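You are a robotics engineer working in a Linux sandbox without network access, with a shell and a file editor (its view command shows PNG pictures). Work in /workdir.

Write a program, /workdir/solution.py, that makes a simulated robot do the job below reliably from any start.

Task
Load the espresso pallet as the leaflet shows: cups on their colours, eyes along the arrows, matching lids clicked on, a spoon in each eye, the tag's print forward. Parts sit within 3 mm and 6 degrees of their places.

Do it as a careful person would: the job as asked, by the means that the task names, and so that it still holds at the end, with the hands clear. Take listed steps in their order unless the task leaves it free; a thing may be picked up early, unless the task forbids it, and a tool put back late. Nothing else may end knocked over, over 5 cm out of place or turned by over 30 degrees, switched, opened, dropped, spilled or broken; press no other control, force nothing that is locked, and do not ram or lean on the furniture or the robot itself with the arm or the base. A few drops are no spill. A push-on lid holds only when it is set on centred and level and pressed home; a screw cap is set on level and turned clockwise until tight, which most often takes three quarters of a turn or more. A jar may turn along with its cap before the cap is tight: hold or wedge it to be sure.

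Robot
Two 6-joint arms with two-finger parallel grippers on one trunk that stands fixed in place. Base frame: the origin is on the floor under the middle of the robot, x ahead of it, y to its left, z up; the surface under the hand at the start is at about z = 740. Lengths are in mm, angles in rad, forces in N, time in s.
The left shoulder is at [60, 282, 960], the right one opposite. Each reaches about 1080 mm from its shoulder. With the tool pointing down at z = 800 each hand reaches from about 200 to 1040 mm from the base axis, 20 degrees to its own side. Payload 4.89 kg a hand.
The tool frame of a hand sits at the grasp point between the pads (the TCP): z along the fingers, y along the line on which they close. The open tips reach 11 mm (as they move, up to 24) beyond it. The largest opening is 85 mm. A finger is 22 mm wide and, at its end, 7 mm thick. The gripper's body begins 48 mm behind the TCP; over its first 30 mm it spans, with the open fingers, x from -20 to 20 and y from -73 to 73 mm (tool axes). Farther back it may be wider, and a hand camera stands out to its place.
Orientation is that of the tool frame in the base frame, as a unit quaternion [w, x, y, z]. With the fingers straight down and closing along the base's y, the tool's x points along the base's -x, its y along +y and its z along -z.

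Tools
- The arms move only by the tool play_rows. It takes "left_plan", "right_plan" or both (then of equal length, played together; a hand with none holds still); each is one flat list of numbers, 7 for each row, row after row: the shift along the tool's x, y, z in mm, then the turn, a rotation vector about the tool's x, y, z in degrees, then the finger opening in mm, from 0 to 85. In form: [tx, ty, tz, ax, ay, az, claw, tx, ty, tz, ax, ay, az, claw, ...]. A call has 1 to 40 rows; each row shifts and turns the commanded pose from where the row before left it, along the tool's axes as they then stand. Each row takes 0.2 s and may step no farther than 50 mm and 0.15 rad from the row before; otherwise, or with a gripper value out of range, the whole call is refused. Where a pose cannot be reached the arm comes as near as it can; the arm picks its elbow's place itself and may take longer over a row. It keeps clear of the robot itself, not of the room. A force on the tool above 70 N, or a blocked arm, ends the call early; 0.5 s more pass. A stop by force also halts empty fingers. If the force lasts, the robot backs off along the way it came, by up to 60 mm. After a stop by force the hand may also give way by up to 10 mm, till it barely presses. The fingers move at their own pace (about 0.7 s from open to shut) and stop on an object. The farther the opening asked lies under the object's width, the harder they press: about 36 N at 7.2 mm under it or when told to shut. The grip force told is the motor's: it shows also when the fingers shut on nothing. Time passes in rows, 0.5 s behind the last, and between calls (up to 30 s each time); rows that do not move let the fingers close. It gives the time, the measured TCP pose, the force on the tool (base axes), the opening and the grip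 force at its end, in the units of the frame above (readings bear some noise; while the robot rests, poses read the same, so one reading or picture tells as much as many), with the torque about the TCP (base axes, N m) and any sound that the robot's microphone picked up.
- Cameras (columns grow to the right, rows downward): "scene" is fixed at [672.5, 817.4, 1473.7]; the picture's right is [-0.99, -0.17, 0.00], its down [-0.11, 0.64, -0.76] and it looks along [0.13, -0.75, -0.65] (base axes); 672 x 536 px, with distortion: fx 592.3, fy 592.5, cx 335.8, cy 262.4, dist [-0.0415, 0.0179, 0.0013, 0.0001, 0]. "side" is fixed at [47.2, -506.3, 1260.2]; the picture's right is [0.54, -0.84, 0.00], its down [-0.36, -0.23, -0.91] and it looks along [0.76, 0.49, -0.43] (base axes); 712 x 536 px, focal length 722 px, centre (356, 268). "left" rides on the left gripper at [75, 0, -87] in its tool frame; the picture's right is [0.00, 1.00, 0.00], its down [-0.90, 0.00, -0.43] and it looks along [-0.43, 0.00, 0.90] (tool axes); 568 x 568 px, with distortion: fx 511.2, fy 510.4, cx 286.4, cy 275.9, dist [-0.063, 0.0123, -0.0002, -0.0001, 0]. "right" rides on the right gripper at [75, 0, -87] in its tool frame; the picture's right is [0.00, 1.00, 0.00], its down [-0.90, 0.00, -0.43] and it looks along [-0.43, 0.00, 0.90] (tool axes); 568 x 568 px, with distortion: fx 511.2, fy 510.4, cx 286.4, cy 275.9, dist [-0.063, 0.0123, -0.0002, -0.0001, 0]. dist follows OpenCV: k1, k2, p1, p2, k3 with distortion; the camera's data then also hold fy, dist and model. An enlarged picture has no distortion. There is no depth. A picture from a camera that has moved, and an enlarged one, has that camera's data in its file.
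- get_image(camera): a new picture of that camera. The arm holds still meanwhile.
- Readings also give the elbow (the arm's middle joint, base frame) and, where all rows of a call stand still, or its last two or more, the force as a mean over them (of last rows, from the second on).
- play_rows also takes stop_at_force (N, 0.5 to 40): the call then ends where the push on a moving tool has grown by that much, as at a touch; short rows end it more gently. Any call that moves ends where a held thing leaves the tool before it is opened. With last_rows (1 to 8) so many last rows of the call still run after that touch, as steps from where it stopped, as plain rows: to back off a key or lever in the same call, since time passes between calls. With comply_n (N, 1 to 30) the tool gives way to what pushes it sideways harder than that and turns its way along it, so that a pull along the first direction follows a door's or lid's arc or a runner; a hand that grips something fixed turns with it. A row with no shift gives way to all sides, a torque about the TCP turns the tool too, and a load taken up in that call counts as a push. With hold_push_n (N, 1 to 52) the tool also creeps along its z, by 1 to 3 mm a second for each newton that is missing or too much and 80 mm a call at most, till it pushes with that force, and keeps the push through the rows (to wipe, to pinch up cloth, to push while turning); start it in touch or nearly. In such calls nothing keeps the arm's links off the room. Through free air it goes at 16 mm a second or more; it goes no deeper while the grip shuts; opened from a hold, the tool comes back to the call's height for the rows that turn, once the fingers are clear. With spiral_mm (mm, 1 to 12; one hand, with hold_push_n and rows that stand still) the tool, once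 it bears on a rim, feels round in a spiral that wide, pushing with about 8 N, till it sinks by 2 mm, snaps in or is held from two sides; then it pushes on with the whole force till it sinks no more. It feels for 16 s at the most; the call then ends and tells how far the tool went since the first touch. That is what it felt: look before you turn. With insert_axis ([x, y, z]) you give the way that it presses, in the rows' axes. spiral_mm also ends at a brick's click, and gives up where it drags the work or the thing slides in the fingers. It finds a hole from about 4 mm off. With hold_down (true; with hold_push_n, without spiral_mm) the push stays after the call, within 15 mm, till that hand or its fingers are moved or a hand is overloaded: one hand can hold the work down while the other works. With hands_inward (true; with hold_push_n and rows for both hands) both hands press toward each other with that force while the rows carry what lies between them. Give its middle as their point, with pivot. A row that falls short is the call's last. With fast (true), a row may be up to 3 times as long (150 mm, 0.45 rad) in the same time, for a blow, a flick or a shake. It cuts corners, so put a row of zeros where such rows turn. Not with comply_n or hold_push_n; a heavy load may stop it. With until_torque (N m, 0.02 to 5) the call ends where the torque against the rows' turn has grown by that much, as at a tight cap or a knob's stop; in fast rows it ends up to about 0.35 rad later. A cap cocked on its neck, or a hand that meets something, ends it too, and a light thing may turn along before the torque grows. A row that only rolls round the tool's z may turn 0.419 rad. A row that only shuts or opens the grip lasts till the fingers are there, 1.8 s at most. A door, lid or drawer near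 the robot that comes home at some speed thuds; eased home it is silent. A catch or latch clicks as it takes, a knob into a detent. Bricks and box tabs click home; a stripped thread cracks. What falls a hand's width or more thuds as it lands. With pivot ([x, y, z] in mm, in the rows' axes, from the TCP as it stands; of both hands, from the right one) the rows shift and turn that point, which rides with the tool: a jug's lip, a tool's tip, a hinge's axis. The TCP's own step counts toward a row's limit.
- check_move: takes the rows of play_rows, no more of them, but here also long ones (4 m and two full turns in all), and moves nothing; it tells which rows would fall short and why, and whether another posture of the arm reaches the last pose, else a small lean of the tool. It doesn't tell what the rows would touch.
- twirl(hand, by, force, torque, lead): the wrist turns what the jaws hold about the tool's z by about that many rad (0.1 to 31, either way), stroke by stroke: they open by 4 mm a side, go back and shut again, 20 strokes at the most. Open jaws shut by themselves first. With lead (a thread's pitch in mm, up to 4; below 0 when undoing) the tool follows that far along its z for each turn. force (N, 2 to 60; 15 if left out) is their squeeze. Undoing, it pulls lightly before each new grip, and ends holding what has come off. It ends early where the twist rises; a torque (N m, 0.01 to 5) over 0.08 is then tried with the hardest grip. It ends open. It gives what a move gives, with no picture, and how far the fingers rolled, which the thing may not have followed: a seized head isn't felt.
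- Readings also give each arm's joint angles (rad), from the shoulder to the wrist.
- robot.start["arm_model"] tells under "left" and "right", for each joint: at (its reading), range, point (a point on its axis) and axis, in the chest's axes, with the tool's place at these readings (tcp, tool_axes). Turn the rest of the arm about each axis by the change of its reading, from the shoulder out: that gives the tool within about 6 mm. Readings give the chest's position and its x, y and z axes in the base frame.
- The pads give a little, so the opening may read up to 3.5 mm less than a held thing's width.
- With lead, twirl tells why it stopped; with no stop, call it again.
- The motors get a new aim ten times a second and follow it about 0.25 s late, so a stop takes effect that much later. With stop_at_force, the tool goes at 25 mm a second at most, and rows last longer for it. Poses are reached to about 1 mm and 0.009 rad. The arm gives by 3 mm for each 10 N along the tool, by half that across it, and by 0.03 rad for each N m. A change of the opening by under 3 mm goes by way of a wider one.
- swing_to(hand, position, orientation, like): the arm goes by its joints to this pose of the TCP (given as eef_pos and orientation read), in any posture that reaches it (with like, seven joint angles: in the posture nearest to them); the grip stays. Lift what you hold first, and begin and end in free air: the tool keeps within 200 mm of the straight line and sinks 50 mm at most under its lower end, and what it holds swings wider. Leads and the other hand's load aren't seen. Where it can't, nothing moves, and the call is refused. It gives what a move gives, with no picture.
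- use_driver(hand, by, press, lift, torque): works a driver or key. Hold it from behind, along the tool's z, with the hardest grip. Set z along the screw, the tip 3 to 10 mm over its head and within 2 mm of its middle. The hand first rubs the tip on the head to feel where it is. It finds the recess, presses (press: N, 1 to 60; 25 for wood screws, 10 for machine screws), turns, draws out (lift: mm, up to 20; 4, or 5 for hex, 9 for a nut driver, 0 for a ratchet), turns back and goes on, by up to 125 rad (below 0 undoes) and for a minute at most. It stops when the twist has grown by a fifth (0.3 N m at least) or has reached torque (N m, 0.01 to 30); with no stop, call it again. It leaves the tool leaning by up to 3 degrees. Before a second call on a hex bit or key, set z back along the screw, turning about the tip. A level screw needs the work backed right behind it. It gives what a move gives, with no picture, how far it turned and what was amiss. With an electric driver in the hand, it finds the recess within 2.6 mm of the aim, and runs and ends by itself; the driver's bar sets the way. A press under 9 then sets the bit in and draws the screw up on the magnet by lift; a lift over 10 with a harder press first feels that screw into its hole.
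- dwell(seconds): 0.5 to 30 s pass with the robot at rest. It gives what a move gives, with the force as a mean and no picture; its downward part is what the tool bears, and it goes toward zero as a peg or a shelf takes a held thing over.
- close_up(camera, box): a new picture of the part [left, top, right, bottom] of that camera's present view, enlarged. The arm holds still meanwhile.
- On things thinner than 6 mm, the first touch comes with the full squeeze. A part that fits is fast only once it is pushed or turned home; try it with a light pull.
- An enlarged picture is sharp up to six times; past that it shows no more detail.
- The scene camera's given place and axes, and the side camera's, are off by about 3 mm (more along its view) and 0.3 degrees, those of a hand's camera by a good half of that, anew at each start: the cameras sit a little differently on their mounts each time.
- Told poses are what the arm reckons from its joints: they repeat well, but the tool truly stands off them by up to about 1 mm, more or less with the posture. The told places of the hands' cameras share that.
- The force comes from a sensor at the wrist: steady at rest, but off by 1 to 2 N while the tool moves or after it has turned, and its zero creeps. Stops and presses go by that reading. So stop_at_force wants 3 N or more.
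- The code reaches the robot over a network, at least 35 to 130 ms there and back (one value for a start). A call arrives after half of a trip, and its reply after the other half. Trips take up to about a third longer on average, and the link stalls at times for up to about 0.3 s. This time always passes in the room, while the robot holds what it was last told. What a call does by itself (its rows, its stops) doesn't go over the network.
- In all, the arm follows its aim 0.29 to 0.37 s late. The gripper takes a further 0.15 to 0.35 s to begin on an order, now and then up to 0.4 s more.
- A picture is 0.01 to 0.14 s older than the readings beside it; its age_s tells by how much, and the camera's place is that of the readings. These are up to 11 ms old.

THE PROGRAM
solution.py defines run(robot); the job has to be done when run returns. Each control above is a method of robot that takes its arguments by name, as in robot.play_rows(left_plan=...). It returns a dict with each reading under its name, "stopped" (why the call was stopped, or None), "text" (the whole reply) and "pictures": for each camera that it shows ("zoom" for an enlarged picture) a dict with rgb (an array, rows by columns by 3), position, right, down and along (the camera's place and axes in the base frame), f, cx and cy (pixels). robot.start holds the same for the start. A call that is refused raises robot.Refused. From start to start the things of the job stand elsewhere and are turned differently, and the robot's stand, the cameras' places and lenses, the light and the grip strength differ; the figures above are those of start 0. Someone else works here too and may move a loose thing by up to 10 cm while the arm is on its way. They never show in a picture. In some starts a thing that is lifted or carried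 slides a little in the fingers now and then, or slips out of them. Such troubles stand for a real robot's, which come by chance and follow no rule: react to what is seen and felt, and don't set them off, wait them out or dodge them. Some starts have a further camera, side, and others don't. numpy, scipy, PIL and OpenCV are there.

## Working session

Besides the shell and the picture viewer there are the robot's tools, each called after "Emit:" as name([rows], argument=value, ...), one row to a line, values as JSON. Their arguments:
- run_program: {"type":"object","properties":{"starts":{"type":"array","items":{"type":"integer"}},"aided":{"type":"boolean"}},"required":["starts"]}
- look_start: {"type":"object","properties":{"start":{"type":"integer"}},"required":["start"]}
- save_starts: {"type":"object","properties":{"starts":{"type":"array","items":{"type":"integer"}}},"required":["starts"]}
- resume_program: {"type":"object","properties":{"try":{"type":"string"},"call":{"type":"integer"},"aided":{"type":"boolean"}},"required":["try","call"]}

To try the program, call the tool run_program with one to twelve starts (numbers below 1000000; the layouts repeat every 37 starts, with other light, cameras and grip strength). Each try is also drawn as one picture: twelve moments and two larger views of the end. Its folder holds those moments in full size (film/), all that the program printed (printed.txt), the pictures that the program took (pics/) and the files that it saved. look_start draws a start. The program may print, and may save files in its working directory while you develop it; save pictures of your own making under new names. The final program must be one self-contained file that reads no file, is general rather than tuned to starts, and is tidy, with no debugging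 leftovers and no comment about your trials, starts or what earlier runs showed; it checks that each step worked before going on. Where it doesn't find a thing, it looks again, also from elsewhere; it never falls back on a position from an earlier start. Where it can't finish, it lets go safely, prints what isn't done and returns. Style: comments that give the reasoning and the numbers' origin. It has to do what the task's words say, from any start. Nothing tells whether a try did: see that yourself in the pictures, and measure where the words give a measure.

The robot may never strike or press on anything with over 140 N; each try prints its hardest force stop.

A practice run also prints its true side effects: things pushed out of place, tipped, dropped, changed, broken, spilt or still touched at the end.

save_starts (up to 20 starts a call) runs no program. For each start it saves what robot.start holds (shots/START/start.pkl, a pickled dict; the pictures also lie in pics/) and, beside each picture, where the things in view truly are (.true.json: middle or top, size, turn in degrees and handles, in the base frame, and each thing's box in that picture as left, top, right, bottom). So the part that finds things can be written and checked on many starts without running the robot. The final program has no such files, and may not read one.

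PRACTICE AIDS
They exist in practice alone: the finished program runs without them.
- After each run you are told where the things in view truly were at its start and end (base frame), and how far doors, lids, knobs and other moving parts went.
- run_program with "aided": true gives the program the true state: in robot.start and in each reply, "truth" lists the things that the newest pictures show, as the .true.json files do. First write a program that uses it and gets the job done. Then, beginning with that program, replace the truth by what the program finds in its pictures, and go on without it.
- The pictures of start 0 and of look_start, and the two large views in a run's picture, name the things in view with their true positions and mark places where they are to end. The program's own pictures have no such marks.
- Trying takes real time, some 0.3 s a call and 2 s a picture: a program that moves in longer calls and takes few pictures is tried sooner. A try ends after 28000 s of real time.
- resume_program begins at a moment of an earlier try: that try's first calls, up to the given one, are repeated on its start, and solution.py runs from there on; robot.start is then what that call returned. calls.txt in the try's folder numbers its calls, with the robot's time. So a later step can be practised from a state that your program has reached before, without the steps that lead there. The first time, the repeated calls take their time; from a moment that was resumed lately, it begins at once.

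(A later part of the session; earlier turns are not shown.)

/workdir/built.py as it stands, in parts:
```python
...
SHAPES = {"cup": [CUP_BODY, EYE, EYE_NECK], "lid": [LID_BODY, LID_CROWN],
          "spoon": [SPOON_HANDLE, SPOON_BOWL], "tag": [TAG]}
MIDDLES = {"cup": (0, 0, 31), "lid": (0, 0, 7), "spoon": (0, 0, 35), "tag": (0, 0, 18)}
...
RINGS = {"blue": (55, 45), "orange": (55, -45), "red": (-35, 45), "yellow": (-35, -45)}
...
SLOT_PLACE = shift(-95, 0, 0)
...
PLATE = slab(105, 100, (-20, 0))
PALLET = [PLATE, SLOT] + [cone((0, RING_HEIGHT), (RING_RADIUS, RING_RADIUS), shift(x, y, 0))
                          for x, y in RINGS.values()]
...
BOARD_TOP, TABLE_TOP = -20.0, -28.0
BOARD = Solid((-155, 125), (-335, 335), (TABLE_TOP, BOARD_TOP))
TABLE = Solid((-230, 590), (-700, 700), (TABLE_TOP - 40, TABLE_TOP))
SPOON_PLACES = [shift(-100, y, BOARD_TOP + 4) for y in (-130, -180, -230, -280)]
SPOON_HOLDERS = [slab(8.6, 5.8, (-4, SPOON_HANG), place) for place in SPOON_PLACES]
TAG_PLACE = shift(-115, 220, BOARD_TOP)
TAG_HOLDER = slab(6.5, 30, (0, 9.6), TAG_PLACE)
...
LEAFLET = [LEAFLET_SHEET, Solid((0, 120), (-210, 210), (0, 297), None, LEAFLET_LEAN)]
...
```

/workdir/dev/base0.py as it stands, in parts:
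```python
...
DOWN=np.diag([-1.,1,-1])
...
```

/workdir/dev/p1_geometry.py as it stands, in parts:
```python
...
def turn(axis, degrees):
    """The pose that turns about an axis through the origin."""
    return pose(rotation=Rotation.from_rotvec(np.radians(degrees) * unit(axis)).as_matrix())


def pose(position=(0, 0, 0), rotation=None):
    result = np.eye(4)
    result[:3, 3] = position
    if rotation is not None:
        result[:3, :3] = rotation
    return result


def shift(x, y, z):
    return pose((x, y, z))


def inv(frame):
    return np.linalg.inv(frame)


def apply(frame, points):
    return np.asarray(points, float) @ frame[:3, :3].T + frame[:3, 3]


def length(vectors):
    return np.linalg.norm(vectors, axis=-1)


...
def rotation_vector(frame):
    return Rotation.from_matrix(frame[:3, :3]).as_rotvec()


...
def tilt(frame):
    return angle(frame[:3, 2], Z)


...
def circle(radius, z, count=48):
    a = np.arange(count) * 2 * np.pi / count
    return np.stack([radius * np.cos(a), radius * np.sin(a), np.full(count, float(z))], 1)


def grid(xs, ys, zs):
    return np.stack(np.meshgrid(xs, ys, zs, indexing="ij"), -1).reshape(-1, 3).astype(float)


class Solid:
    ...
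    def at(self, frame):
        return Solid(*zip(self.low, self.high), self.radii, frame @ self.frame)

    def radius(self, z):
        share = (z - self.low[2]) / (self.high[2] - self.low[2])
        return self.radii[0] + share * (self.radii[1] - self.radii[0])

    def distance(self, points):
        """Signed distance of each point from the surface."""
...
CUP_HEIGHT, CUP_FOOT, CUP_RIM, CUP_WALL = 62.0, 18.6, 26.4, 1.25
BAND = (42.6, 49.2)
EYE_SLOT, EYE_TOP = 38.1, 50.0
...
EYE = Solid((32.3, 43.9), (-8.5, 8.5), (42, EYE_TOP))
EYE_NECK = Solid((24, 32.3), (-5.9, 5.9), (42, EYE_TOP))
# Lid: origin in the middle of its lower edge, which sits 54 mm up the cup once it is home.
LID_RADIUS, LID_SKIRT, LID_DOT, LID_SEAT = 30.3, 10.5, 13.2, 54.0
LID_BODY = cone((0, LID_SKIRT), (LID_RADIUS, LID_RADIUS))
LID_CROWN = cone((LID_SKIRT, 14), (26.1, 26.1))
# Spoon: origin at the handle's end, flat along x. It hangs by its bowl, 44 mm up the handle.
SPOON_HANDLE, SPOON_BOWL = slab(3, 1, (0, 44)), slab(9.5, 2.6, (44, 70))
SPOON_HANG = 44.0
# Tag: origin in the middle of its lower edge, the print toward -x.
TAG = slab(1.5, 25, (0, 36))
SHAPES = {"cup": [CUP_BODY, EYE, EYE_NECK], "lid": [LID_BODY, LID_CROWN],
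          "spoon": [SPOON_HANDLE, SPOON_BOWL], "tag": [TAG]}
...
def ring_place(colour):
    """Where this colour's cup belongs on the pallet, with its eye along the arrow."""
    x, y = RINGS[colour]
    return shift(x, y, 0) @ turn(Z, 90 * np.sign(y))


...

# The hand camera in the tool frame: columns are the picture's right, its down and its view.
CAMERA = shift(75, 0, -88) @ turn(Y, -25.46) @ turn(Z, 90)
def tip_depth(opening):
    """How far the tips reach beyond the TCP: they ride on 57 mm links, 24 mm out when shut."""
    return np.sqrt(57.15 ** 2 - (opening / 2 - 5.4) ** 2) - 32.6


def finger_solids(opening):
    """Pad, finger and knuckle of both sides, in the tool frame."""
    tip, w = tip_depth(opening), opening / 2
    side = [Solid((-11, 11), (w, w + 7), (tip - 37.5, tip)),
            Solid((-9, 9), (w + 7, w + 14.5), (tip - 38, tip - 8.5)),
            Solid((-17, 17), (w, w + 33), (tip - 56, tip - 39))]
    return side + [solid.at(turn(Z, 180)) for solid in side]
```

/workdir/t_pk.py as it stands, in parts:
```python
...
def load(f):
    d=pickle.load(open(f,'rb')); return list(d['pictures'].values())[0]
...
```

View /workdir/v/a.png

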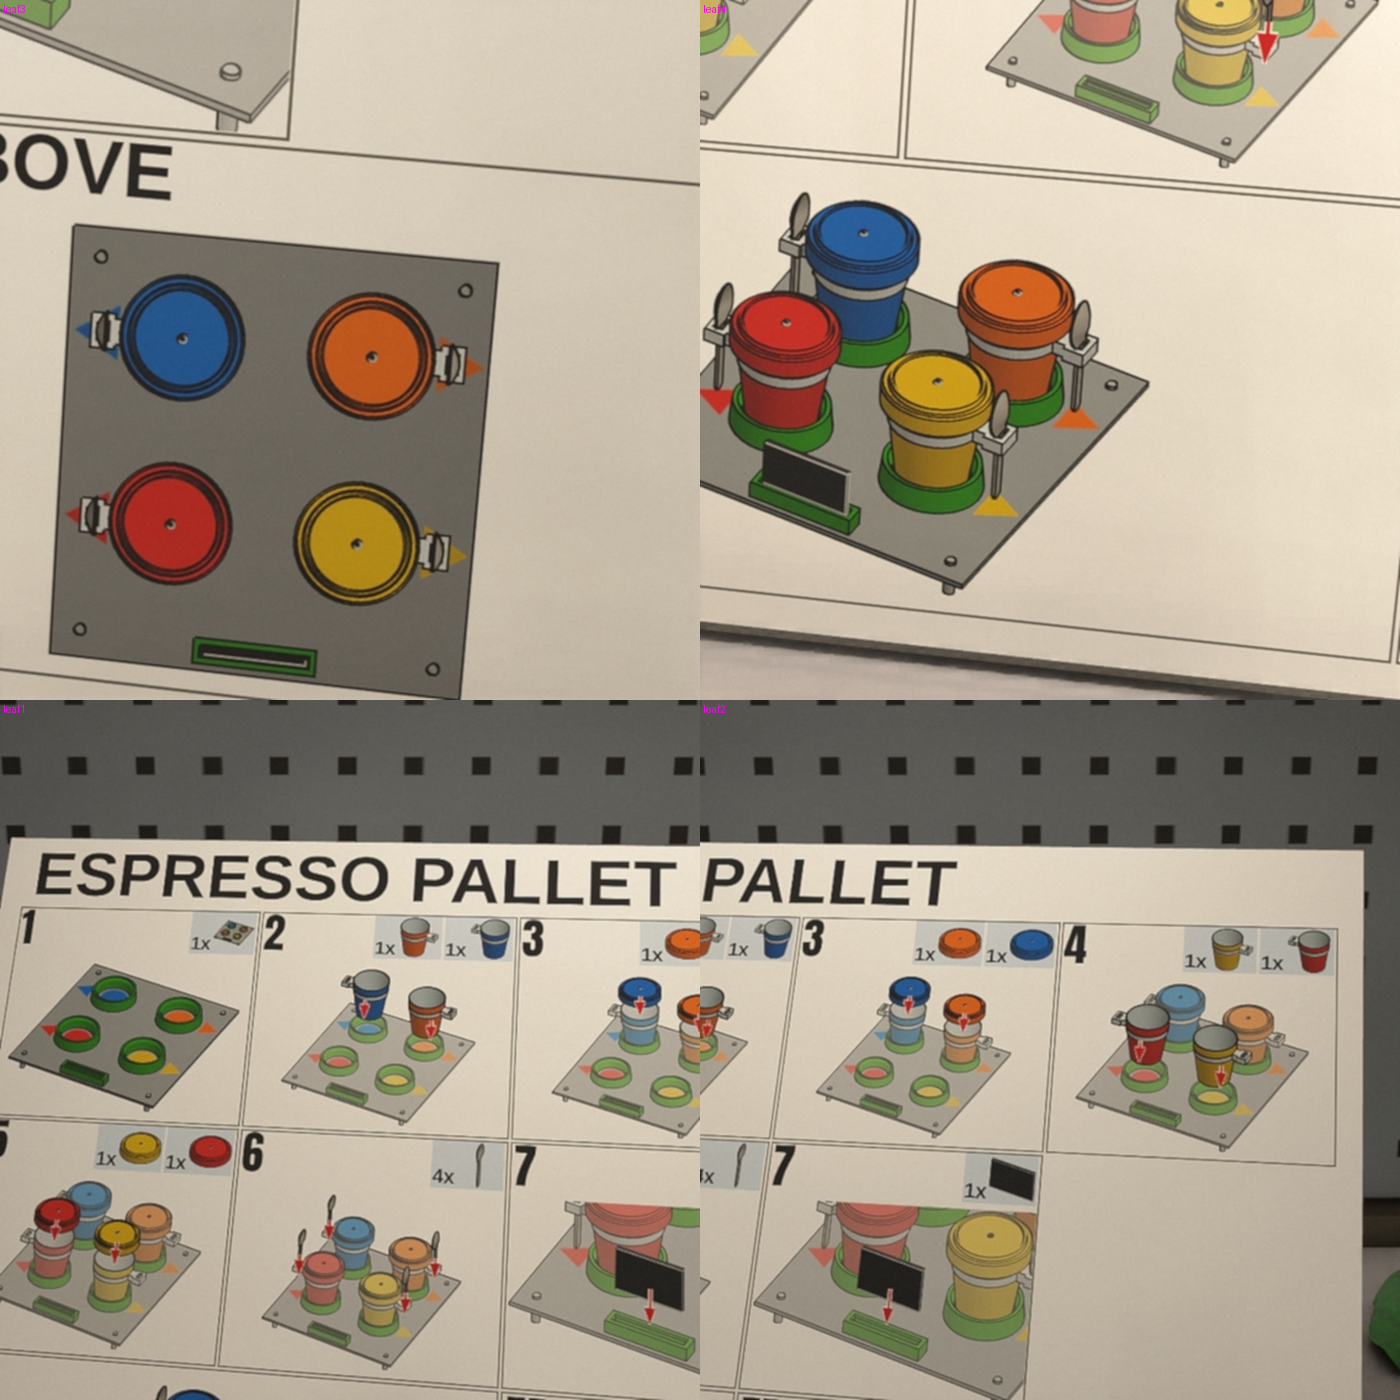

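```bash
cd /workdir; python -c "
import cv2,numpy as np,pickle
im=list(pickle.load(open('runs/005_start0/leaf3.pkl','rb'))['pictures'].values())[0]['rgb'][::-1,::-1,::-1]
s=im.shape[0]/700; o=[]
for x,y in [(105,330),(455,365),(95,515),(438,552)]:
    o.append(cv2.resize(im[int((y-35)*s):int((y+35)*s),int((x-35)*s):int((x+35)*s)],(330,330),interpolation=cv2.INTER_CUBIC))
cv2.imwrite('v/a.png',np.clip(np.hstack(o)*1.3,0,255).astype(np.uint8))"
```

```text
(no output)
```

View /workdir/v/a.png

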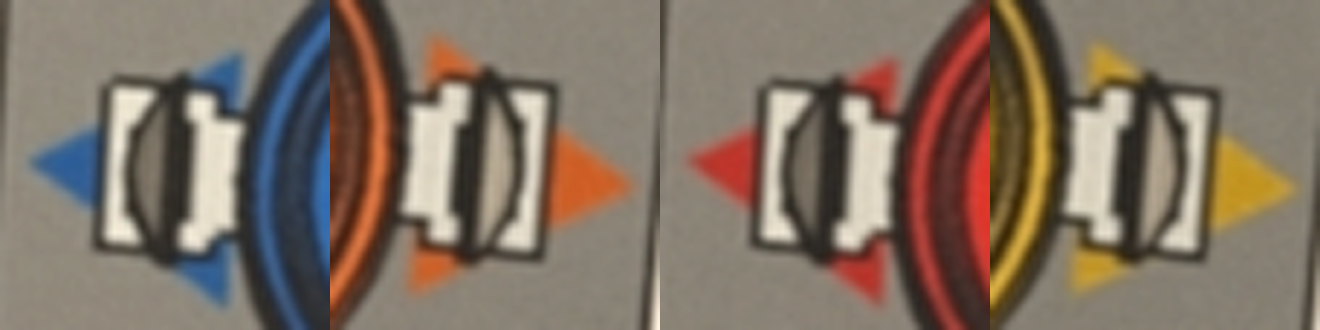

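```bash
cd /workdir; python - <<'EOF'
s=open('dev/p1_geometry.py').read()
s=s.replace("BAND = (42.6, 49.2)","BAND = (42.0, 50.0)")
s=s.replace("LID_RADIUS, LID_SKIRT, LID_DOT, LID_SEAT = 30.3, 10.5, 13.2, 54.0","LID_RADIUS, LID_SKIRT, LID_DOT, LID_SEAT = 30.0, 10.5, 13.2, 54.0")
s=s.replace("# Spoon: origin at the handle's end, flat along x. It hangs by its bowl, 44 mm up the handle.","# Spoon: origin at the handle's end, the bowl bulging toward -y. It hangs by its bowl, 44 mm up.")
s=s.replace("SPOON_HANG = 44.0\n","SPOON_HANG = 44.0\n# The leaflet's view from above shows every bowl with its hollow toward its cup.\nSPOON_SEAT = shift(EYE_SLOT, 0, EYE_TOP - SPOON_HANG) @ turn(Z, 90)\n")
s=s.replace("    return side + [solid.at(turn(Z, 180)) for solid in side]\n","    return side + [solid.at(turn(Z, 180)) for solid in side]\n")
s=s.replace('''# The hand camera in the tool frame''','''DOWN = pose(rotation=np.diag([-1.0, 1.0, -1.0]))
# The hand camera in the tool frame''')
open('dev/p1_geometry.py','w').write(s)
EOF
cat > dev/p4_planning.py <<'EOF'

# ---------------------------------------------------------------- the arms

SIDES = {"left": 1, "right": -1}
SHOULDER = np.array([60.0, 420.0, 960.0])
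UPPER_ARM, FOREARM, WRIST_OFFSET, WRIST_LINK, TOOL_LENGTH = 425.0, 392.0, 134.0, 100.0, 242.0


def arm_axes(side, azimuth, pitch):
    """The arm plane's outward direction, its inward normal, and the wrist link's direction."""
    c, s = np.cos(azimuth)[..., None], np.sin(azimuth)[..., None]
    out = c * X + s * Y
    pitch = np.asarray(pitch)[..., None]
    return out, side * (s * X - c * Y), np.cos(pitch) * out - np.sin(pitch) * Z


def posture(side, tools):
    """Azimuth, shoulder, elbow, wrist pitch, swing and roll for tool poses, with the elbow up."""
    x, z = tools[..., :3, 0], tools[..., :3, 2]
    wrist = tools[..., :3, 3] - TOOL_LENGTH * z - SHOULDER * (1, side, 1)
    span = np.maximum(length(wrist[..., :2]), WRIST_OFFSET)
    azimuth = np.arctan2(wrist[..., 1], wrist[..., 0]) + side * np.arcsin(WRIST_OFFSET / span)
    out, inward, _ = arm_axes(side, azimuth, 0)
    pitch = np.arctan2(-(z * out).sum(-1), -z[..., 2])
    link = arm_axes(side, azimuth, pitch)[2]
    joint = wrist - WRIST_LINK * link
    far, high = (joint * out).sum(-1), joint[..., 2]
    bend = (far ** 2 + high ** 2 - UPPER_ARM ** 2 - FOREARM ** 2) / (2 * UPPER_ARM * FOREARM)
    elbow = np.arccos(np.clip(bend, -1, 1))
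    shoulder = np.arctan2(far, high) - np.arctan2(FOREARM * np.sin(elbow),
                                                  UPPER_ARM + FOREARM * np.cos(elbow))
    swing = np.arccos(np.clip((z * inward).sum(-1), -1, 1))
    roll = np.arctan2((np.cross(x, link) * z).sum(-1), -(link * x).sum(-1))
    return np.stack([azimuth, shoulder, elbow, pitch, swing, roll], -1)


def skeleton(side, joints):
    """The tool pose of one posture, and balls (x, y, z, radius) over forearm and wrist."""
    azimuth, shoulder, elbow, pitch, swing, roll = joints
    out, inward, link = arm_axes(side, azimuth, pitch)
    bend = SHOULDER * (1, side, 1) + UPPER_ARM * (np.sin(shoulder) * out + np.cos(shoulder) * Z)
    end = bend + FOREARM * (np.sin(shoulder + elbow) * out + np.cos(shoulder + elbow) * Z)
    joint = end + WRIST_OFFSET * inward
    wrist = joint + WRIST_LINK * link
    z = np.cos(swing) * inward - np.sin(swing) * (np.sin(pitch) * out + np.cos(pitch) * Z)
    x = -np.cos(roll) * link - np.sin(roll) * np.cross(z, link)
    centres = [(bend + 3 * end) / 4, end, (end + joint) / 2, joint, joint - 30 * link, wrist]
    return (pose(wrist + TOOL_LENGTH * z, np.column_stack([x, np.cross(z, x), z])),
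            np.column_stack([centres, np.full(len(centres), 62.0)]))


def strain(side, tools):
    """How awkward tool poses are for an arm; infinite near a joint's end or a singular pose."""
    azimuth, _, elbow, _, swing, roll = np.moveaxis(posture(side, tools), -1, 0)
    lean = np.degrees(np.arccos(np.clip(-tools[..., 2, 2], -1, 1)))
    # The roll ends at 3.05 rad, and with the elbow at 0.3 rad only 9 mm of reach are left.
    fine = ((elbow > 0.3) & (elbow < 2.6) & (np.abs(swing - np.pi / 2) < 1.1)
            & (np.abs(roll) < 2.95) & (np.abs(azimuth) < 1.3) & (lean < 56))
    cost = ((lean / 35) ** 2 + (np.maximum(0.65 - elbow, 0) / 0.3) ** 2 + 0.03 * roll ** 2
            + 0.3 * azimuth ** 2)
    return np.where(fine, cost, np.inf)


def raised(tool, height):
    return shift(0, 0, height) @ tool


def within_reach(side, tool):
    """The pose, drawn toward the shoulder as far as it takes to leave the elbow bent."""
    while (joints := posture(side, tool))[2] < 0.3:
        tool = pose(-3 * arm_axes(side, joints[0], 0)[0] - 0.5 * Z) @ tool
    return tool


# ---------------------------------------------------------------- room to move

def surface_points(solid, spacing=7.0):
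    if solid.radii:
        heights = np.linspace(solid.low[2], solid.high[2], 5)
        points = np.vstack([circle(solid.radius(z), z, 20) for z in heights])
    else:
        points = grid(*(np.linspace(a, b, int(np.ceil((b - a) / spacing)) + 1)
                        for a, b in zip(solid.low, solid.high)))
    return apply(solid.frame, points)


def as_balls(points, radius=0.0):
    return np.column_stack([points, np.full(len(points), radius)])


@functools.lru_cache(None)
def hand_balls(opening):
    """The hand as balls in the tool frame: fingers, links, palm, body, cable box and camera."""
    fingers = [surface_points(solid, spacing)
               for solid, spacing in zip(finger_solids(opening), (8, 10, 17) * 2)]
    return np.vstack([as_balls(np.vstack(fingers)),
                      as_balls(grid([0], np.linspace(-52, 52, 7), [-68, -88]), 22),
                      as_balls(grid([0], [0], [-110, -140, -170, -200]), 44),
                      [(-36, 0, -101, 28), (52, 0, -108, 20), (80, 0, -99, 28)]])


def arm_balls(side, tool, opening, load=None):
    """The whole arm's balls in the base frame; load holds more of them in the tool frame."""
    balls = hand_balls(round(opening))
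    balls = balls if load is None else np.vstack([balls, load])
    return np.vstack([np.column_stack([apply(tool, balls[:, :3]), balls[:, 3]]),
                      skeleton(side, posture(side, tool))[1]])


def clearance(balls, solids, enough=25.0):
    """The least gap between balls and solids, up to enough."""
    least = enough
    for solid in solids:
        near = balls[length(balls[:, :3] - solid.centre) - balls[:, 3] < solid.reach + least]
        if len(near):
            least = min(least, (solid.distance(near[:, :3]) - near[:, 3]).min())
    return least


def route(side, start, end, opening, load, solids, floor):
    """Tool poses from start to end: straight up, across by the joints, straight down.

    The way across is the lowest that clears the solids and keeps everything above floor.
    """
    near = length((end - start)[:2, 3]) < 25 and length(rotation_vector(inv(start) @ end)) < 0.3
    best = -np.inf, None
    for level in min(start[2, 3], end[2, 3]) + np.arange(0, 330, 15):
        ends = [within_reach(side, raised(tool, max(level - tool[2, 3], 0)))
                for tool in (start, end)]
        a, b = (posture(side, tool) for tool in ends)
        count = int(max(length((ends[1] - ends[0])[:3, 3]) / 22, np.abs(b - a).max() / 0.07)) + 2
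        way = [skeleton(side, a + share * (b - a))[0] for share in np.linspace(0, 1, count)]
        balls = np.vstack([arm_balls(side, tool, opening, load) for tool in way])
        gap = clearance(balls, solids)
        if near and gap > 2:
            return way + [end]
        gap = min(gap, (balls[:, 2] - balls[:, 3]).min() - floor)
        if gap >= 14:
            return way + [end]
        best = max(best, (gap, way + [end]), key=lambda pair: pair[0])
    return best[1] if best[0] > 3 else None


def viewpoints(side, target, distance, pitch, aside=0):
    """Tool poses that look at a point, the best first; aside walks round it, in degrees."""
    way = target - SHOULDER * (1, side, 1)
    azimuth = np.degrees(np.arctan2(way[1], way[0]))
    # The fingers fill the picture's lower corners, so the target goes 4 degrees above its middle.
    sight = inv(CAMERA @ turn(X, 4) @ shift(0, 0, distance))
    options = [(more + abs(round_) / 2, turn(Z, azimuth + aside + round_) @ turn(Y, -pitch - more))
               for more in range(0, 50, 5) for round_ in (0, -20, 20, -40, 40)]
    tools = [pose(target) @ rotation @ DOWN @ pose(rotation=CAMERA[:3, :3])
             @ turn(X, 4) @ sight for _, rotation in sorted(options, key=lambda pair: pair[0])]
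    return [tool for tool in tools if strain(side, tool) < 4]


# ---------------------------------------------------------------- grips

# Grips are approached from this far above, which also draws a spoon out of its 44 mm holder.
HOVER = 54.0
Grip = collections.namedtuple("Grip", "tool width opening cost")


def pinch(azimuth, pitch, top, depth, width, opening, cost=0.0):
    """A grip across a part's axis at height top, whose pads reach at most depth below that.

    The hand is pitched about the line on which it closes. The contact then moves toward the
    pad's lower corner, so as to stay 7 mm or more inside both of the edges that meet there.
    """
    c, s = np.cos(np.radians(pitch)), abs(np.sin(np.radians(pitch)))
    if abs(pitch) <= 60:
        from_side = min(11, max(11 - 4 * abs(pitch) / 45, depth / (c + s)))
        from_tip = (depth - from_side * s) / c
    else:
        from_side, from_tip = min(depth, 11), 11
    contact = shift(np.sign(pitch) * (11 - from_side), 0, tip_depth(width) - from_tip)
    tool = turn(Z, azimuth) @ shift(0, 0, top) @ turn(Y, -pitch) @ DOWN @ inv(contact)
    return Grip(tool, width, opening, cost)


def both_ways(*pitches):
    return (0,) + pitches + tuple(-pitch for pitch in pitches)


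ALL_ROUND = range(0, 360, 15)
GRIPS = {
    # By the rim: 9 mm deep passes over the eye, 16 mm deep leaves more room for error. The steep
    # pitches are for a cup that lies on its side.
    "cup": [pinch(azimuth, pitch, CUP_HEIGHT, depth, 2 * CUP_RIM, 72, cost)
            for azimuth in ALL_ROUND for depth, cost in ((16, 0), (9.2, 0.6))
            for pitch in both_ways(10, 20, 30, 38, 45, 68, 83, 98, 113)],
    # By the skirt, with the pads 1.5 mm over the lid's lower edge, or more where it leans.
    "lid": [pinch(azimuth, pitch, LID_SKIRT, depth, 2 * LID_RADIUS, 76, cost)
            for azimuth in ALL_ROUND for depth, cost in ((9, 0), (7, 0.8))
            for pitch in both_ways(8, 16, 24, 32, 40)],
    "spoon": [pinch(azimuth, pitch, 70, 21.5, 4.8, 20)
              for azimuth in (0, 180) for pitch in both_ways(5, 10, 15, 20, 25, 30, 35, 40)],
    "tag": [pinch(azimuth, pitch, 36, 20, 50, 66)
            for azimuth in (0, 180) for pitch in both_ways(10, 20, 30, 40)]}


def crowding(side, tool, grip, floors, obstacles):
    """The cost of how near a grip and its approach come to things; infinite if they may touch."""
    balls = np.vstack([arm_balls(side, tool, grip.width)]
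                      + [arm_balls(side, raised(tool, height), grip.opening)
                         for height in (0, 10, 22, 36, HOVER)])
    if clearance(balls, floors, 1) < 0.8:
        return np.inf
    gap = clearance(balls, obstacles, 9)
    return np.inf if gap < 2.4 else ((9 - gap) / 5) ** 2


def plan_move(kind, start, goals, stops, floors, obstacles):
    """The first move of the cheapest way from start to a goal, by way of up to three stops.

    Gives its cost, the hand, the grip and the pose where it ends, or None. Reach is worked out
    for every grip at once; room is slow to work out, so only for the way that leads so far.
    """
    frames = [start] + goals + stops
    choices = [(hand, grip) for hand in SIDES for grip in GRIPS[kind]]
    tools = np.array(frames)[:, None] @ np.array([grip.tool for grip in GRIPS[kind]])
    costs = np.hstack([np.maximum(strain(side, tools), strain(side, raised(tools, HOVER)))
                       for side in SIDES.values()]) + [grip.cost for _, grip in choices]
    checked = np.isinf(costs)
    at_goal = np.full(len(frames), np.inf)
    at_goal[1:1 + len(goals)] = 0
    while True:
        to_go, stages = at_goal, []
        for _ in range(4):
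            ends = costs + to_go[:, None]
            # One more move counts as much as two rather awkward grips.
            totals = costs + ends.min(0) + 4
            stages.append((totals[0].min(), totals.argmin(1), ends.argmin(0)))
            to_go = np.where(np.arange(len(frames)) > len(goals), totals.min(1), np.inf)
        best = int(np.argmin([stage[0] for stage in stages]))
        if np.isinf(stages[best][0]):
            return None
        place, touches = 0, []
        for _, choice_at, end_of in stages[best::-1]:
            choice = choice_at[place]
            touches += [(place, choice), (end_of[choice], choice)]
            place = end_of[choice]
        if all(checked[touch] for touch in touches):
            place, choice = touches[1]
            return (stages[best][0], *choices[choice], frames[place], best)
        for place, choice in touches:
            if not checked[place, choice]:
                hand, grip = choices[choice]
                own = [solid.at(frames[place]) for solid in (EYE, EYE_NECK) if kind == "cup"]
                costs[place, choice] += crowding(SIDES[hand], frames[place] @ grip.tool, grip,
                                                 floors, obstacles + own)
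                checked[place, choice] = True
                if np.isinf(costs[place, choice]):
                    break
EOF
sed -i 's/^import cv2$/import collections\nimport functools\n\nimport cv2/' dev/p1_geometry.py
cat > t_k.py <<'EOF'
from t_lib import *
np.set_printoptions(precision=3)
for s in (0,8,16):
    d=pickle.load(open(f'shots/{s}/start.pkl','rb'))
    for h,side in SIDES.items():
        q=d[h+'_orientation']; T=pose(d[h+'_eef_pos'],Rotation.from_quat([*q[1:],q[0]]).as_matrix())
        j=posture(side,T); print(j,d[h+'_joint angles'], np.abs(skeleton(side,j)[0]-T).max())
T=shift(800,100,850)@turn(Z,70)@turn(Y,-30)@DOWN
for side in (1,-1): print(np.abs(skeleton(side,posture(side,T))[0]-T).max(),strain(side,T))
v=viewpoints(1,np.array([800,100,760.]),260,0)[0]; print(v, apply(inv(v@CAMERA),[800,100,760]))
EOF
python t_k.py
```

```text
[0.003 0.017 1.765 0.002 1.571 0.003] [-0.003, 0.017, 0.0, 1.766, 1.78, 1.571, -0.003] 1.1368683772161603e-13
[-0.074  0.295  1.598 -0.     1.571 -0.074] [-0.073, 0.295, 0.0, 1.597, 1.892, 1.571, -0.073] 1.1368683772161603e-13
[-0.236  0.096  1.727 -0.002  1.571 -0.236] [0.236, 0.096, 0.0, 1.726, 1.824, 1.571, 0.236] 2.2737367544323206e-13
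[ 0.144  0.217  1.607 -0.     1.571  0.144] [0.145, 0.216, 0.0, 1.606, 1.824, 1.571, 0.145] 1.1102230246251565e-16
[ 0.198  0.333  1.49  -0.002  1.568  0.198] [-0.199, 0.332, 0.0, 1.489, 1.824, 1.567, -0.199] 1.1368683772161603e-13
[0.175 0.413 1.384 0.002 1.57  0.175] [0.176, 0.412, 0.0, 1.386, 1.796, 1.571, 0.176] 1.1368683772161603e-13
2.2737367544323206e-13 0.8595207987980448
5.684341886080802e-14 0.7923332182113552
[[ -0.918   0.397  -0.    781.531]
 [  0.397   0.918   0.    107.986]
 [ -0.      0.     -1.    913.975]
 [  0.      0.      0.      1.   ]] [  0.    -18.137 259.367]
```

```bash
cd /workdir; cat > dev/p3_bench.py <<'EOF'

# ---------------------------------------------------------------- what is known of the bench

class Part:
    """A cup, lid, spoon or the tag. Its colour is that of the cup which it belongs to."""

    def __init__(self, kind, colour=None, frame=None):
        self.kind, self.colour, self.frame = kind, colour, frame
        self.name = f"{colour} {kind}" if colour else kind

    def solids(self, frame=None):
        frame = self.frame if frame is None else frame
        return [] if frame is None else [solid.at(frame) for solid in SHAPES[self.kind]]

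    def middle(self):
        return apply(self.frame, MIDDLES[self.kind])


@functools.lru_cache(None)
def skin(kind, spacing=7.0):
    return np.vstack([surface_points(solid, spacing) for solid in SHAPES[kind]])


class Bench:
    """The pallet, the leaflet and the parts. A part's frame is None while it is lost or held."""

    def __init__(self, pallet):
        self.pallet, self.leaflet = pallet, None
        self.floors = [solid.at(pallet) for solid in (TABLE, BOARD, PLATE)]
        self.fittings = [solid.at(pallet) for solid in PALLET[1:] + SPOON_HOLDERS + [TAG_HOLDER]]
        self.cups = {colour: Part("cup", colour) for colour in RINGS}
        self.lids = {colour: Part("lid", colour) for colour in RINGS}
        self.spoons = [Part("spoon", None, pallet @ place) for place in SPOON_PLACES]
        self.tag = Part("tag", None, pallet @ TAG_PLACE)
        self.parts = [*self.cups.values(), *self.lids.values(), *self.spoons, self.tag]

    def obstacles(self, *without):
        stand = [] if self.leaflet is None else [solid.at(self.leaflet) for solid in LEAFLET]
        return self.fittings + stand + [solid for part in self.parts if part not in without
                                        for solid in part.solids()]

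    def level(self, points):
        """The height of the table, board or plate under each point; beside them, the table's."""
        p = apply(inv(self.pallet), points)[..., :2]
        top = np.full(p.shape[:-1], TABLE_TOP)
        for solid in (BOARD, PLATE):
            top[((p > solid.low[:2]) & (p < solid.high[:2])).all(-1)] = solid.high[2]
        return top + self.pallet[2, 3]

    def gap_below(self, kind, frame):
        points = apply(frame, skin(kind))
        return (points[:, 2] - self.level(points)).min()

    def set_down(self, kind, frame, way=-Z):
        """The pose moved along a way till the part just touches what lies below."""
        for _ in range(2):
            frame = pose(way / -way[2] * self.gap_below(kind, frame)) @ frame
        return frame

    def goals(self, part):
        """The poses in which a part is where the leaflet shows it."""
        if part.kind == "cup":
            return [self.pallet @ ring_place(part.colour)]
        if part.kind == "tag":
            return [self.pallet @ SLOT_PLACE]
        cup = self.cups[part.colour].frame
        if part.kind == "spoon":
            return [cup @ SPOON_SEAT]
        return [cup @ shift(0, 0, LID_SEAT) @ turn(Z, yaw) for yaw in ALL_ROUND]

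    def free_spots(self, part):
        """Up to three level spots on each side of the pallet with room for a cup and the hand."""
        solids, spots = self.obstacles(part) + self.floors[2:], []
        for side in (1, -1):
            points = apply(self.pallet, grid(np.arange(-105, 76, 15),
                                             side * np.arange(160, 450, 15), [0]))
            points[:, 2] = self.level(points)
            even = (self.level(points[:, None] + circle(48, 0, 8)) == points[:, 2:]).all(1)
            room = np.min([solid.distance(points + 10 * Z) for solid in solids], 0) * even
            # Beyond 75 mm more room is of no use, and nearer the middle both arms reach.
            worth = np.minimum(room, 75) - 0.04 * length((points - self.pallet[:3, 3] + 100 * X))
            worth[room < 52] = -np.inf
            for _ in range(3):
                if np.isfinite(worth.max()):
                    spots.append(points[worth.argmax()])
                    worth[length(points - spots[-1]) < 65] = -np.inf
        return spots

    def stops(self, part):
        """The poses in which a part may be set down to be gripped anew."""
        if part.kind in ("spoon", "tag"):
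            places = [self.pallet @ place
                      for place in (SPOON_PLACES if part.kind == "spoon" else [TAG_PLACE])]
            taken = [other.frame[:3, 3] for other in self.spoons
                     if other is not part and other.frame is not None]
            return [place @ turn(Z, yaw) for place in places for yaw in (0, 180)
                    if all(length(place[:3, 3] - point) > 10 for point in taken)]
        attitudes = [np.eye(4)]
        if part.kind == "cup" and tilt(part.frame) > 40:
            attitudes.append(pose(rotation=part.frame[:3, :3]) @ pose(-Z * CUP_HEIGHT / 2))
        return [self.set_down(part.kind, pose(spot) @ turn(Z, yaw) @ attitude)
                for spot in self.free_spots(part) for attitude in attitudes
                for yaw in range(0, 360, 30)]
EOF
cat > t_p.py <<'EOF'
from t_lib import *
import time
def truth(s):
    th={}
    for c in ['scene','right','left','side']:
        try: j=json.load(open(f'shots/{s}/pics/000_{c}.true.json'))
        except: continue
        for t in j['things']: th[(t['name'],tuple(t['centre']))]=t
    return list(th.values())
def bench_of(s,rng):
    th=truth(s); tag=[t for t in th if t['name']=='batch tag'][0]
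    b=Bench(shift(tag['centre'][0]+115,tag['centre'][1]-220,768))
    b.leaflet=b.pallet@shift(205,0,-28)
    cs=list(RINGS); rng.shuffle(cs)
    for c,t in zip(cs,[t for t in th if t['name']=='espresso cup']):
        if t['tilt']<20: f=pose(t['centre'])@turn(Z,t['yaw'])@shift(-9,0,-31)
        elif t['tilt']<70: f=pose(t['centre'])@turn(Z,t['yaw'])@turn(Y,57)@shift(-9,0,-31)
        else: f=pose(t['centre'])@turn(Z,rng.uniform(0,360))@turn(Y,83)@turn(Z,rng.choice([-68,68]))@shift(-9,0,-31)
        b.cups[c].frame=b.set_down('cup',f)
    rng.shuffle(cs)
    for c,t in zip(cs,[t for t in th if t['name']=='espresso lid']):
        f=pose(t['centre']); r=np.array(t['centre'])-b.pallet[:3,3]
        if t['tilt']:
            o=np.array([np.sign(r[0]+15)*(abs(r[0]+15)>140),np.sign(r[1])*(abs(r[1])>335),0.])
            if not o.any(): o=np.array([np.sign(r[0]),0,0.])
            f=f@turn(np.cross(Z,o),t['tilt'])
        b.lids[c].frame=b.set_down('lid',f@shift(0,0,-7))
    return b
if __name__=='__main__':
  rng=np.random.default_rng(int(sys.argv[1]))
  for s in range(37):
    b=bench_of(s,rng); t0=time.time(); out=[]
    for c,sp in zip(RINGS,b.spoons): sp.colour=c
    order=[b.cups['blue'],b.cups['orange'],b.lids['blue'],b.lids['orange'],b.cups['red'],b.cups['yellow'],b.lids['red'],b.lids['yellow']]+b.spoons+[b.tag]
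    for p in order:
        goals=b.goals(p); o=''
        rel=[raised(g,17) for g in goals] if p.kind=='spoon' else goals
        for k in range(5):
            m=plan_move(p.kind,p.frame,rel,b.stops(p),b.floors,b.obstacles(p))
            if m is None: o+='FAIL'; break
            cost,hand,grip,end,more=m
            o+=f"{hand[0]}{int(round(180-tilt(end@grip.tool)))}"
            load=as_balls(apply(inv(grip.tool),skin(p.kind)))
            w=route(SIDES[hand],raised(p.frame@grip.tool,HOVER),raised(end@grip.tool,HOVER),grip.width,load,b.obstacles(p)+b.floors,812)
            if w is None: o+='NOROUTE'
            p.frame=end
            if more==0: break
        p.frame=goals[0]; out.append(o)
    print(s,b.pallet[:2,3],' '.join(out),round(time.time()-t0,1))
EOF
timeout 550 python t_p.py 0
```

```text
(no output)
```

```bash
cd /workdir; timeout -s INT 60 python -u t_p.py 0 2>&1 | tail -20
```

```text
                                     ^^^^^^^^^^^^^^^^^^^^^^^^
  File "/workdir/built.py", line 848, in crowding
    + [arm_balls(side, raised(tool, height), grip.opening)
       ~~~~~~~~~^^^^^^^^^^^^^^^^^^^^^^^^^^^^^^^^^^^^^^^^^^
  File "/workdir/built.py", line 750, in arm_balls
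    skeleton(side, posture(side, tool))[1]])
    ~~~~~~~~^^^^^^^^^^^^^^^^^^^^^^^^^^^
  File "/workdir/built.py", line 691, in skeleton
    return (pose(wrist + TOOL_LENGTH * z, np.column_stack([x, np.cross(z, x), z])),
                                                              ~~~~~~~~^^^^^^
    b = moveaxis(b, axisb, -1)
    source = normalize_axis_tuple(source, a.ndim, 'source')
    axis = tuple(normalize_axis_index(ax, ndim, argname) for ax in axis)
    axis = tuple(normalize_axis_index(ax, ndim, argname) for ax in axis)
                 ~~~~~~~~~~~~~~~~~~~~^^^^^^^^^^^^^^^^^^^
KeyboardInterrupt
```

```bash
cd /workdir; wc -l dev/p*.py; python - <<'EOF'
s=open('dev/p4_planning.py').read()
a=s.index("def crowding(")
s=s[:a]+'''def crowding(side, tool, grip, floors, obstacles):
    """The cost of how near a grip and its approach come to things; infinite if they may touch."""
    shut = arm_balls(side, tool, grip.width)
    opened = arm_balls(side, tool, grip.opening)
    if clearance(np.vstack([shut, opened]), floors, 1) < 0.8:
        return np.inf
    balls = np.vstack([shut] + [opened + (0, 0, height, 0) for height in (0, 10, 22, 36, HOVER)])
    gap = clearance(balls, obstacles, 9)
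    return np.inf if gap < 2.4 else ((9 - gap) / 5) ** 2


def cheapest_way(costs, goal_count):
    """The (place, choice) pairs of the cheapest way from place 0 to a goal, in up to four moves.

    costs holds what each choice of hand and grip costs at each place: start, goals, stops.
    """
    places = np.arange(len(costs))
    to_go = np.where((places > 0) & (places <= goal_count), 0, np.inf)
    stages, best, least = [], None, np.inf
    # One more move counts as much as two rather awkward grips.
    while len(stages) < 4 and least > 4 * (len(stages) + 1):
        ends = costs + to_go[:, None]
        totals = costs + ends.min(0) + 4
        stages.append((totals.argmin(1), ends.argmin(0)))
        if totals[0].min() < least:
            best, least = list(stages), totals[0].min()
        to_go = np.where(places > goal_count, totals.min(1), np.inf)
    way, place = [], 0
    for choice_at, end_of in reversed(best or []):
        choice = choice_at[place]
        way += [(place, choice), (end_of[choice], choice)]
        place = end_of[choice]
    return way


def plan_move(kind, start, goals, stops, floors, obstacles):
    """The first move on the way from start to a goal, or None if there is no way.

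    Reach is worked out for every grip at once. Room is slow to work out, so that is done only for
    the way that leads so far, and grips yet untested count for more the longer the search lasts.
    """
    frames = [start] + goals + stops
    choices = [(hand, grip) for hand in SIDES for grip in GRIPS[kind]]
    tools = np.array(frames)[:, None] @ np.array([grip.tool for grip in GRIPS[kind]])
    costs = np.hstack([np.maximum(strain(side, tools), strain(side, raised(tools, HOVER)))
                       for side in SIDES.values()]) + [grip.cost for _, grip in choices]
    untested, surcharge = np.isfinite(costs), 0.0
    while way := cheapest_way(costs + surcharge * untested, len(goals)):
        if not any(untested[pair] for pair in way):
            place, choice = way[1]
            return Move(*choices[choice], frames[place], len(way) == 2)
        for place, choice in (pair for pair in way if untested[pair]):
            hand, grip = choices[choice]
            own = [solid.at(frames[place]) for solid in (EYE, EYE_NECK) if kind == "cup"]
            costs[place, choice] += crowding(SIDES[hand], frames[place] @ grip.tool, grip,
                                             floors, obstacles + own)
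            untested[place, choice] = False
            if np.isinf(costs[place, choice]):
                break
        else:
            surcharge += 0.03
    return None
'''
s=s.replace('Grip = collections.namedtuple("Grip", "tool width opening cost")','Grip = collections.namedtuple("Grip", "tool width opening cost")\nMove = collections.namedtuple("Move", "hand grip end final")')
open('dev/p4_planning.py','w').write(s)
s=open('t_p.py').read()
s=s.replace("cost,hand,grip,end,more=m","hand,grip,end,final=m").replace("if more==0","if final")
open('t_p.py','w').write(s)
EOF
export OMP_NUM_THREADS=1 OPENBLAS_NUM_THREADS=1; timeout -s INT 200 python -u t_p.py 0 2>&1 | tail -40
```

```text
  233 dev/p1_geometry.py
  307 dev/p2_vision.py
  103 dev/p3_bench.py
  254 dev/p4_planning.py
  897 total
0 [815.  15.] l38l10 l30 l8 r8 l0 l0 r16 r0 l5 r5 r5 r0 l0 3.4
1 [865.  15.] l20 r20 r24 r16 l20 l10 l0 r0 r0l15 r15 r15 r0 l0 2.5
2 [815.  65.] l20 l10 r24 r16 l0 l0 l8 r8 l0 r10 l5 r0 l0 2.6
3 [815. 115.] l0 l30 l0 l8 l0 l0 r16 r8 l0 l10 l0 r0 l0 2.7
4 [815.  15.] l10 l10 l8 r8 l10 l0 r16 r8 l5 r5 r5 r0 l0 2.5
5 [915. 115.] l10l20 l30 l16 r40 l0 l10 l16 r24 r0l15 l30 r0l0 r15 l0 2.8
6 [865.  15.] l20 r20 l16 r16 l0 l10 r8 r0 r0l15 r15 r15 r0 l0 2.5
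7 [815. -35.] l10 r0 r8 r8 l0 l0 r8 r8 r15 r0 r0 r0 l0 2.3
8 [815.  15.] l10 l10 r16 r8 l20 l38l0 r8 r0 l5 r5 r5 r0 l0 3.1
9 [815.  65.] l0 l10 l0 r16 r38 l45 r8 r24 l0 r10 l5 r0 l0 2.8
10 [865. -35.] l10l20 r20 r24 r16 l0 r0 r24 r0 r25 r10 r10 r0 l0 2.8
11 [815.  15.] l10 l27l38 l8 r8 l20 l0 r0 r8 l5 r5 r5 r0 l0 4.9
12 [815. -35.] l27l38 l20 r8 r8 l0 l0 r8 r8 r15 r0 r0 r0 l0 5.2
13 [815.  15.] l10 l10 l8 r8 l30 l0 r0 r0 l5 r5 r5 r0 l0 2.5
14 [815. 115.] l0 l23l38l10 l0 l8 l0 l0 r16 r8 l0 l10 l0 r0 l0 5.4
15 [815. -35.] l10l10 r0 r8 r8 l0 l0 r0 r8 r15 r0 r0 r0 l0 2.6
16 [815. 115.] l0 l10 l0 r16 l30 l0 r16 r0 l0 l10 l0 r0 l0 2.5
17 [815.  65.] l0 l10 r24 r16 l0 l30l0 r32 l8 l0 r10 l5 r0 l0 2.6
18 [815. 115.] l0 l10 r32 l8 l0 l0 l8 r8 l0 l10 l0 r0 l0 2.5
19 [815.  15.] l10 l45 r16 r8 l0 l0 r8 r8 l5 r5 r5 r0 l0 2.7
20 [915. -85.] l38 l30r38 r24 r16 l20 r38 r8 r0 FAIL r20 r15 r0 l10 2.9
21 [815. -85.] l20 l30r10 r8 r0 l38 r30 r8 r0 r10 r0 r0 r0 l0 3.0
22 [815.  15.] l10 l10 r16 r8 l0 l0 r0 r8 l5 r5 r5 r0 l0 2.2
23 [865.  65.] l27l38 l20 l8 r24 l0 l0 r16 r8 l5 r20 l10 r5 l0 4.3
24 [865.  65.] l20l10 l20 r32 r24 l0 l0 l8 r8 l5 r20 l10 r5 l0 2.9
25 [815.  65.] l0 l20 r24 r16 l0 l0 r8 r24 l0 r10 l5 r0 l0 2.5
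26 [865. -35.] l20 l20r30 r24 r16 l10 r0 r8 r0 r25 r10 r10 r0 l0 2.5
27 [815. 115.] l0 l10 r32 l8 l0 l0 r16 r0 l0 l10 l0 r0 l0 2.4
28 [815.  15.] l10 r10 l8 r8 l0 l0 r8 r8 l5 r5 r5 r0 l0 2.5
29 [865. -35.] l30l20 r20 r24 r16 l0 l10 r8 r0 r25 r10 r10 r0 l0 2.7
30 [815.  15.] l10 l20 l8 r8 l45l0 l0 r0 r0 l5 r5 r5 r0 l0 3.0
31 [815. -85.] l20 r0 r16 r0 l10 l20 r0 r0 r10 r0 r0 r0 l0 2.7
32 [815.  15.] l10 l10 r16 r8 l0 l0 r0 r0 l5 r5 r5 r0 l0 2.5
33 [815. 115.] l0 l10 l0 r16 l0 l0 r16 r8 l0 l10 l0 r0 l0 2.4
34 [815.  15.] l38l10 l10 l8 r8 l0 l0 r16 r0 l5 r5 r5 r0 l0 2.5
35 [865. -85.] r20 l45 r16 r24 l20 l20 r8 r8 r20 r10 r5 r0 l0 2.7
36 [815.  15.] l10 l20 r16 r8 l0 l30 r16 r0 l5 r5 r5 r0 l0 2.7
```

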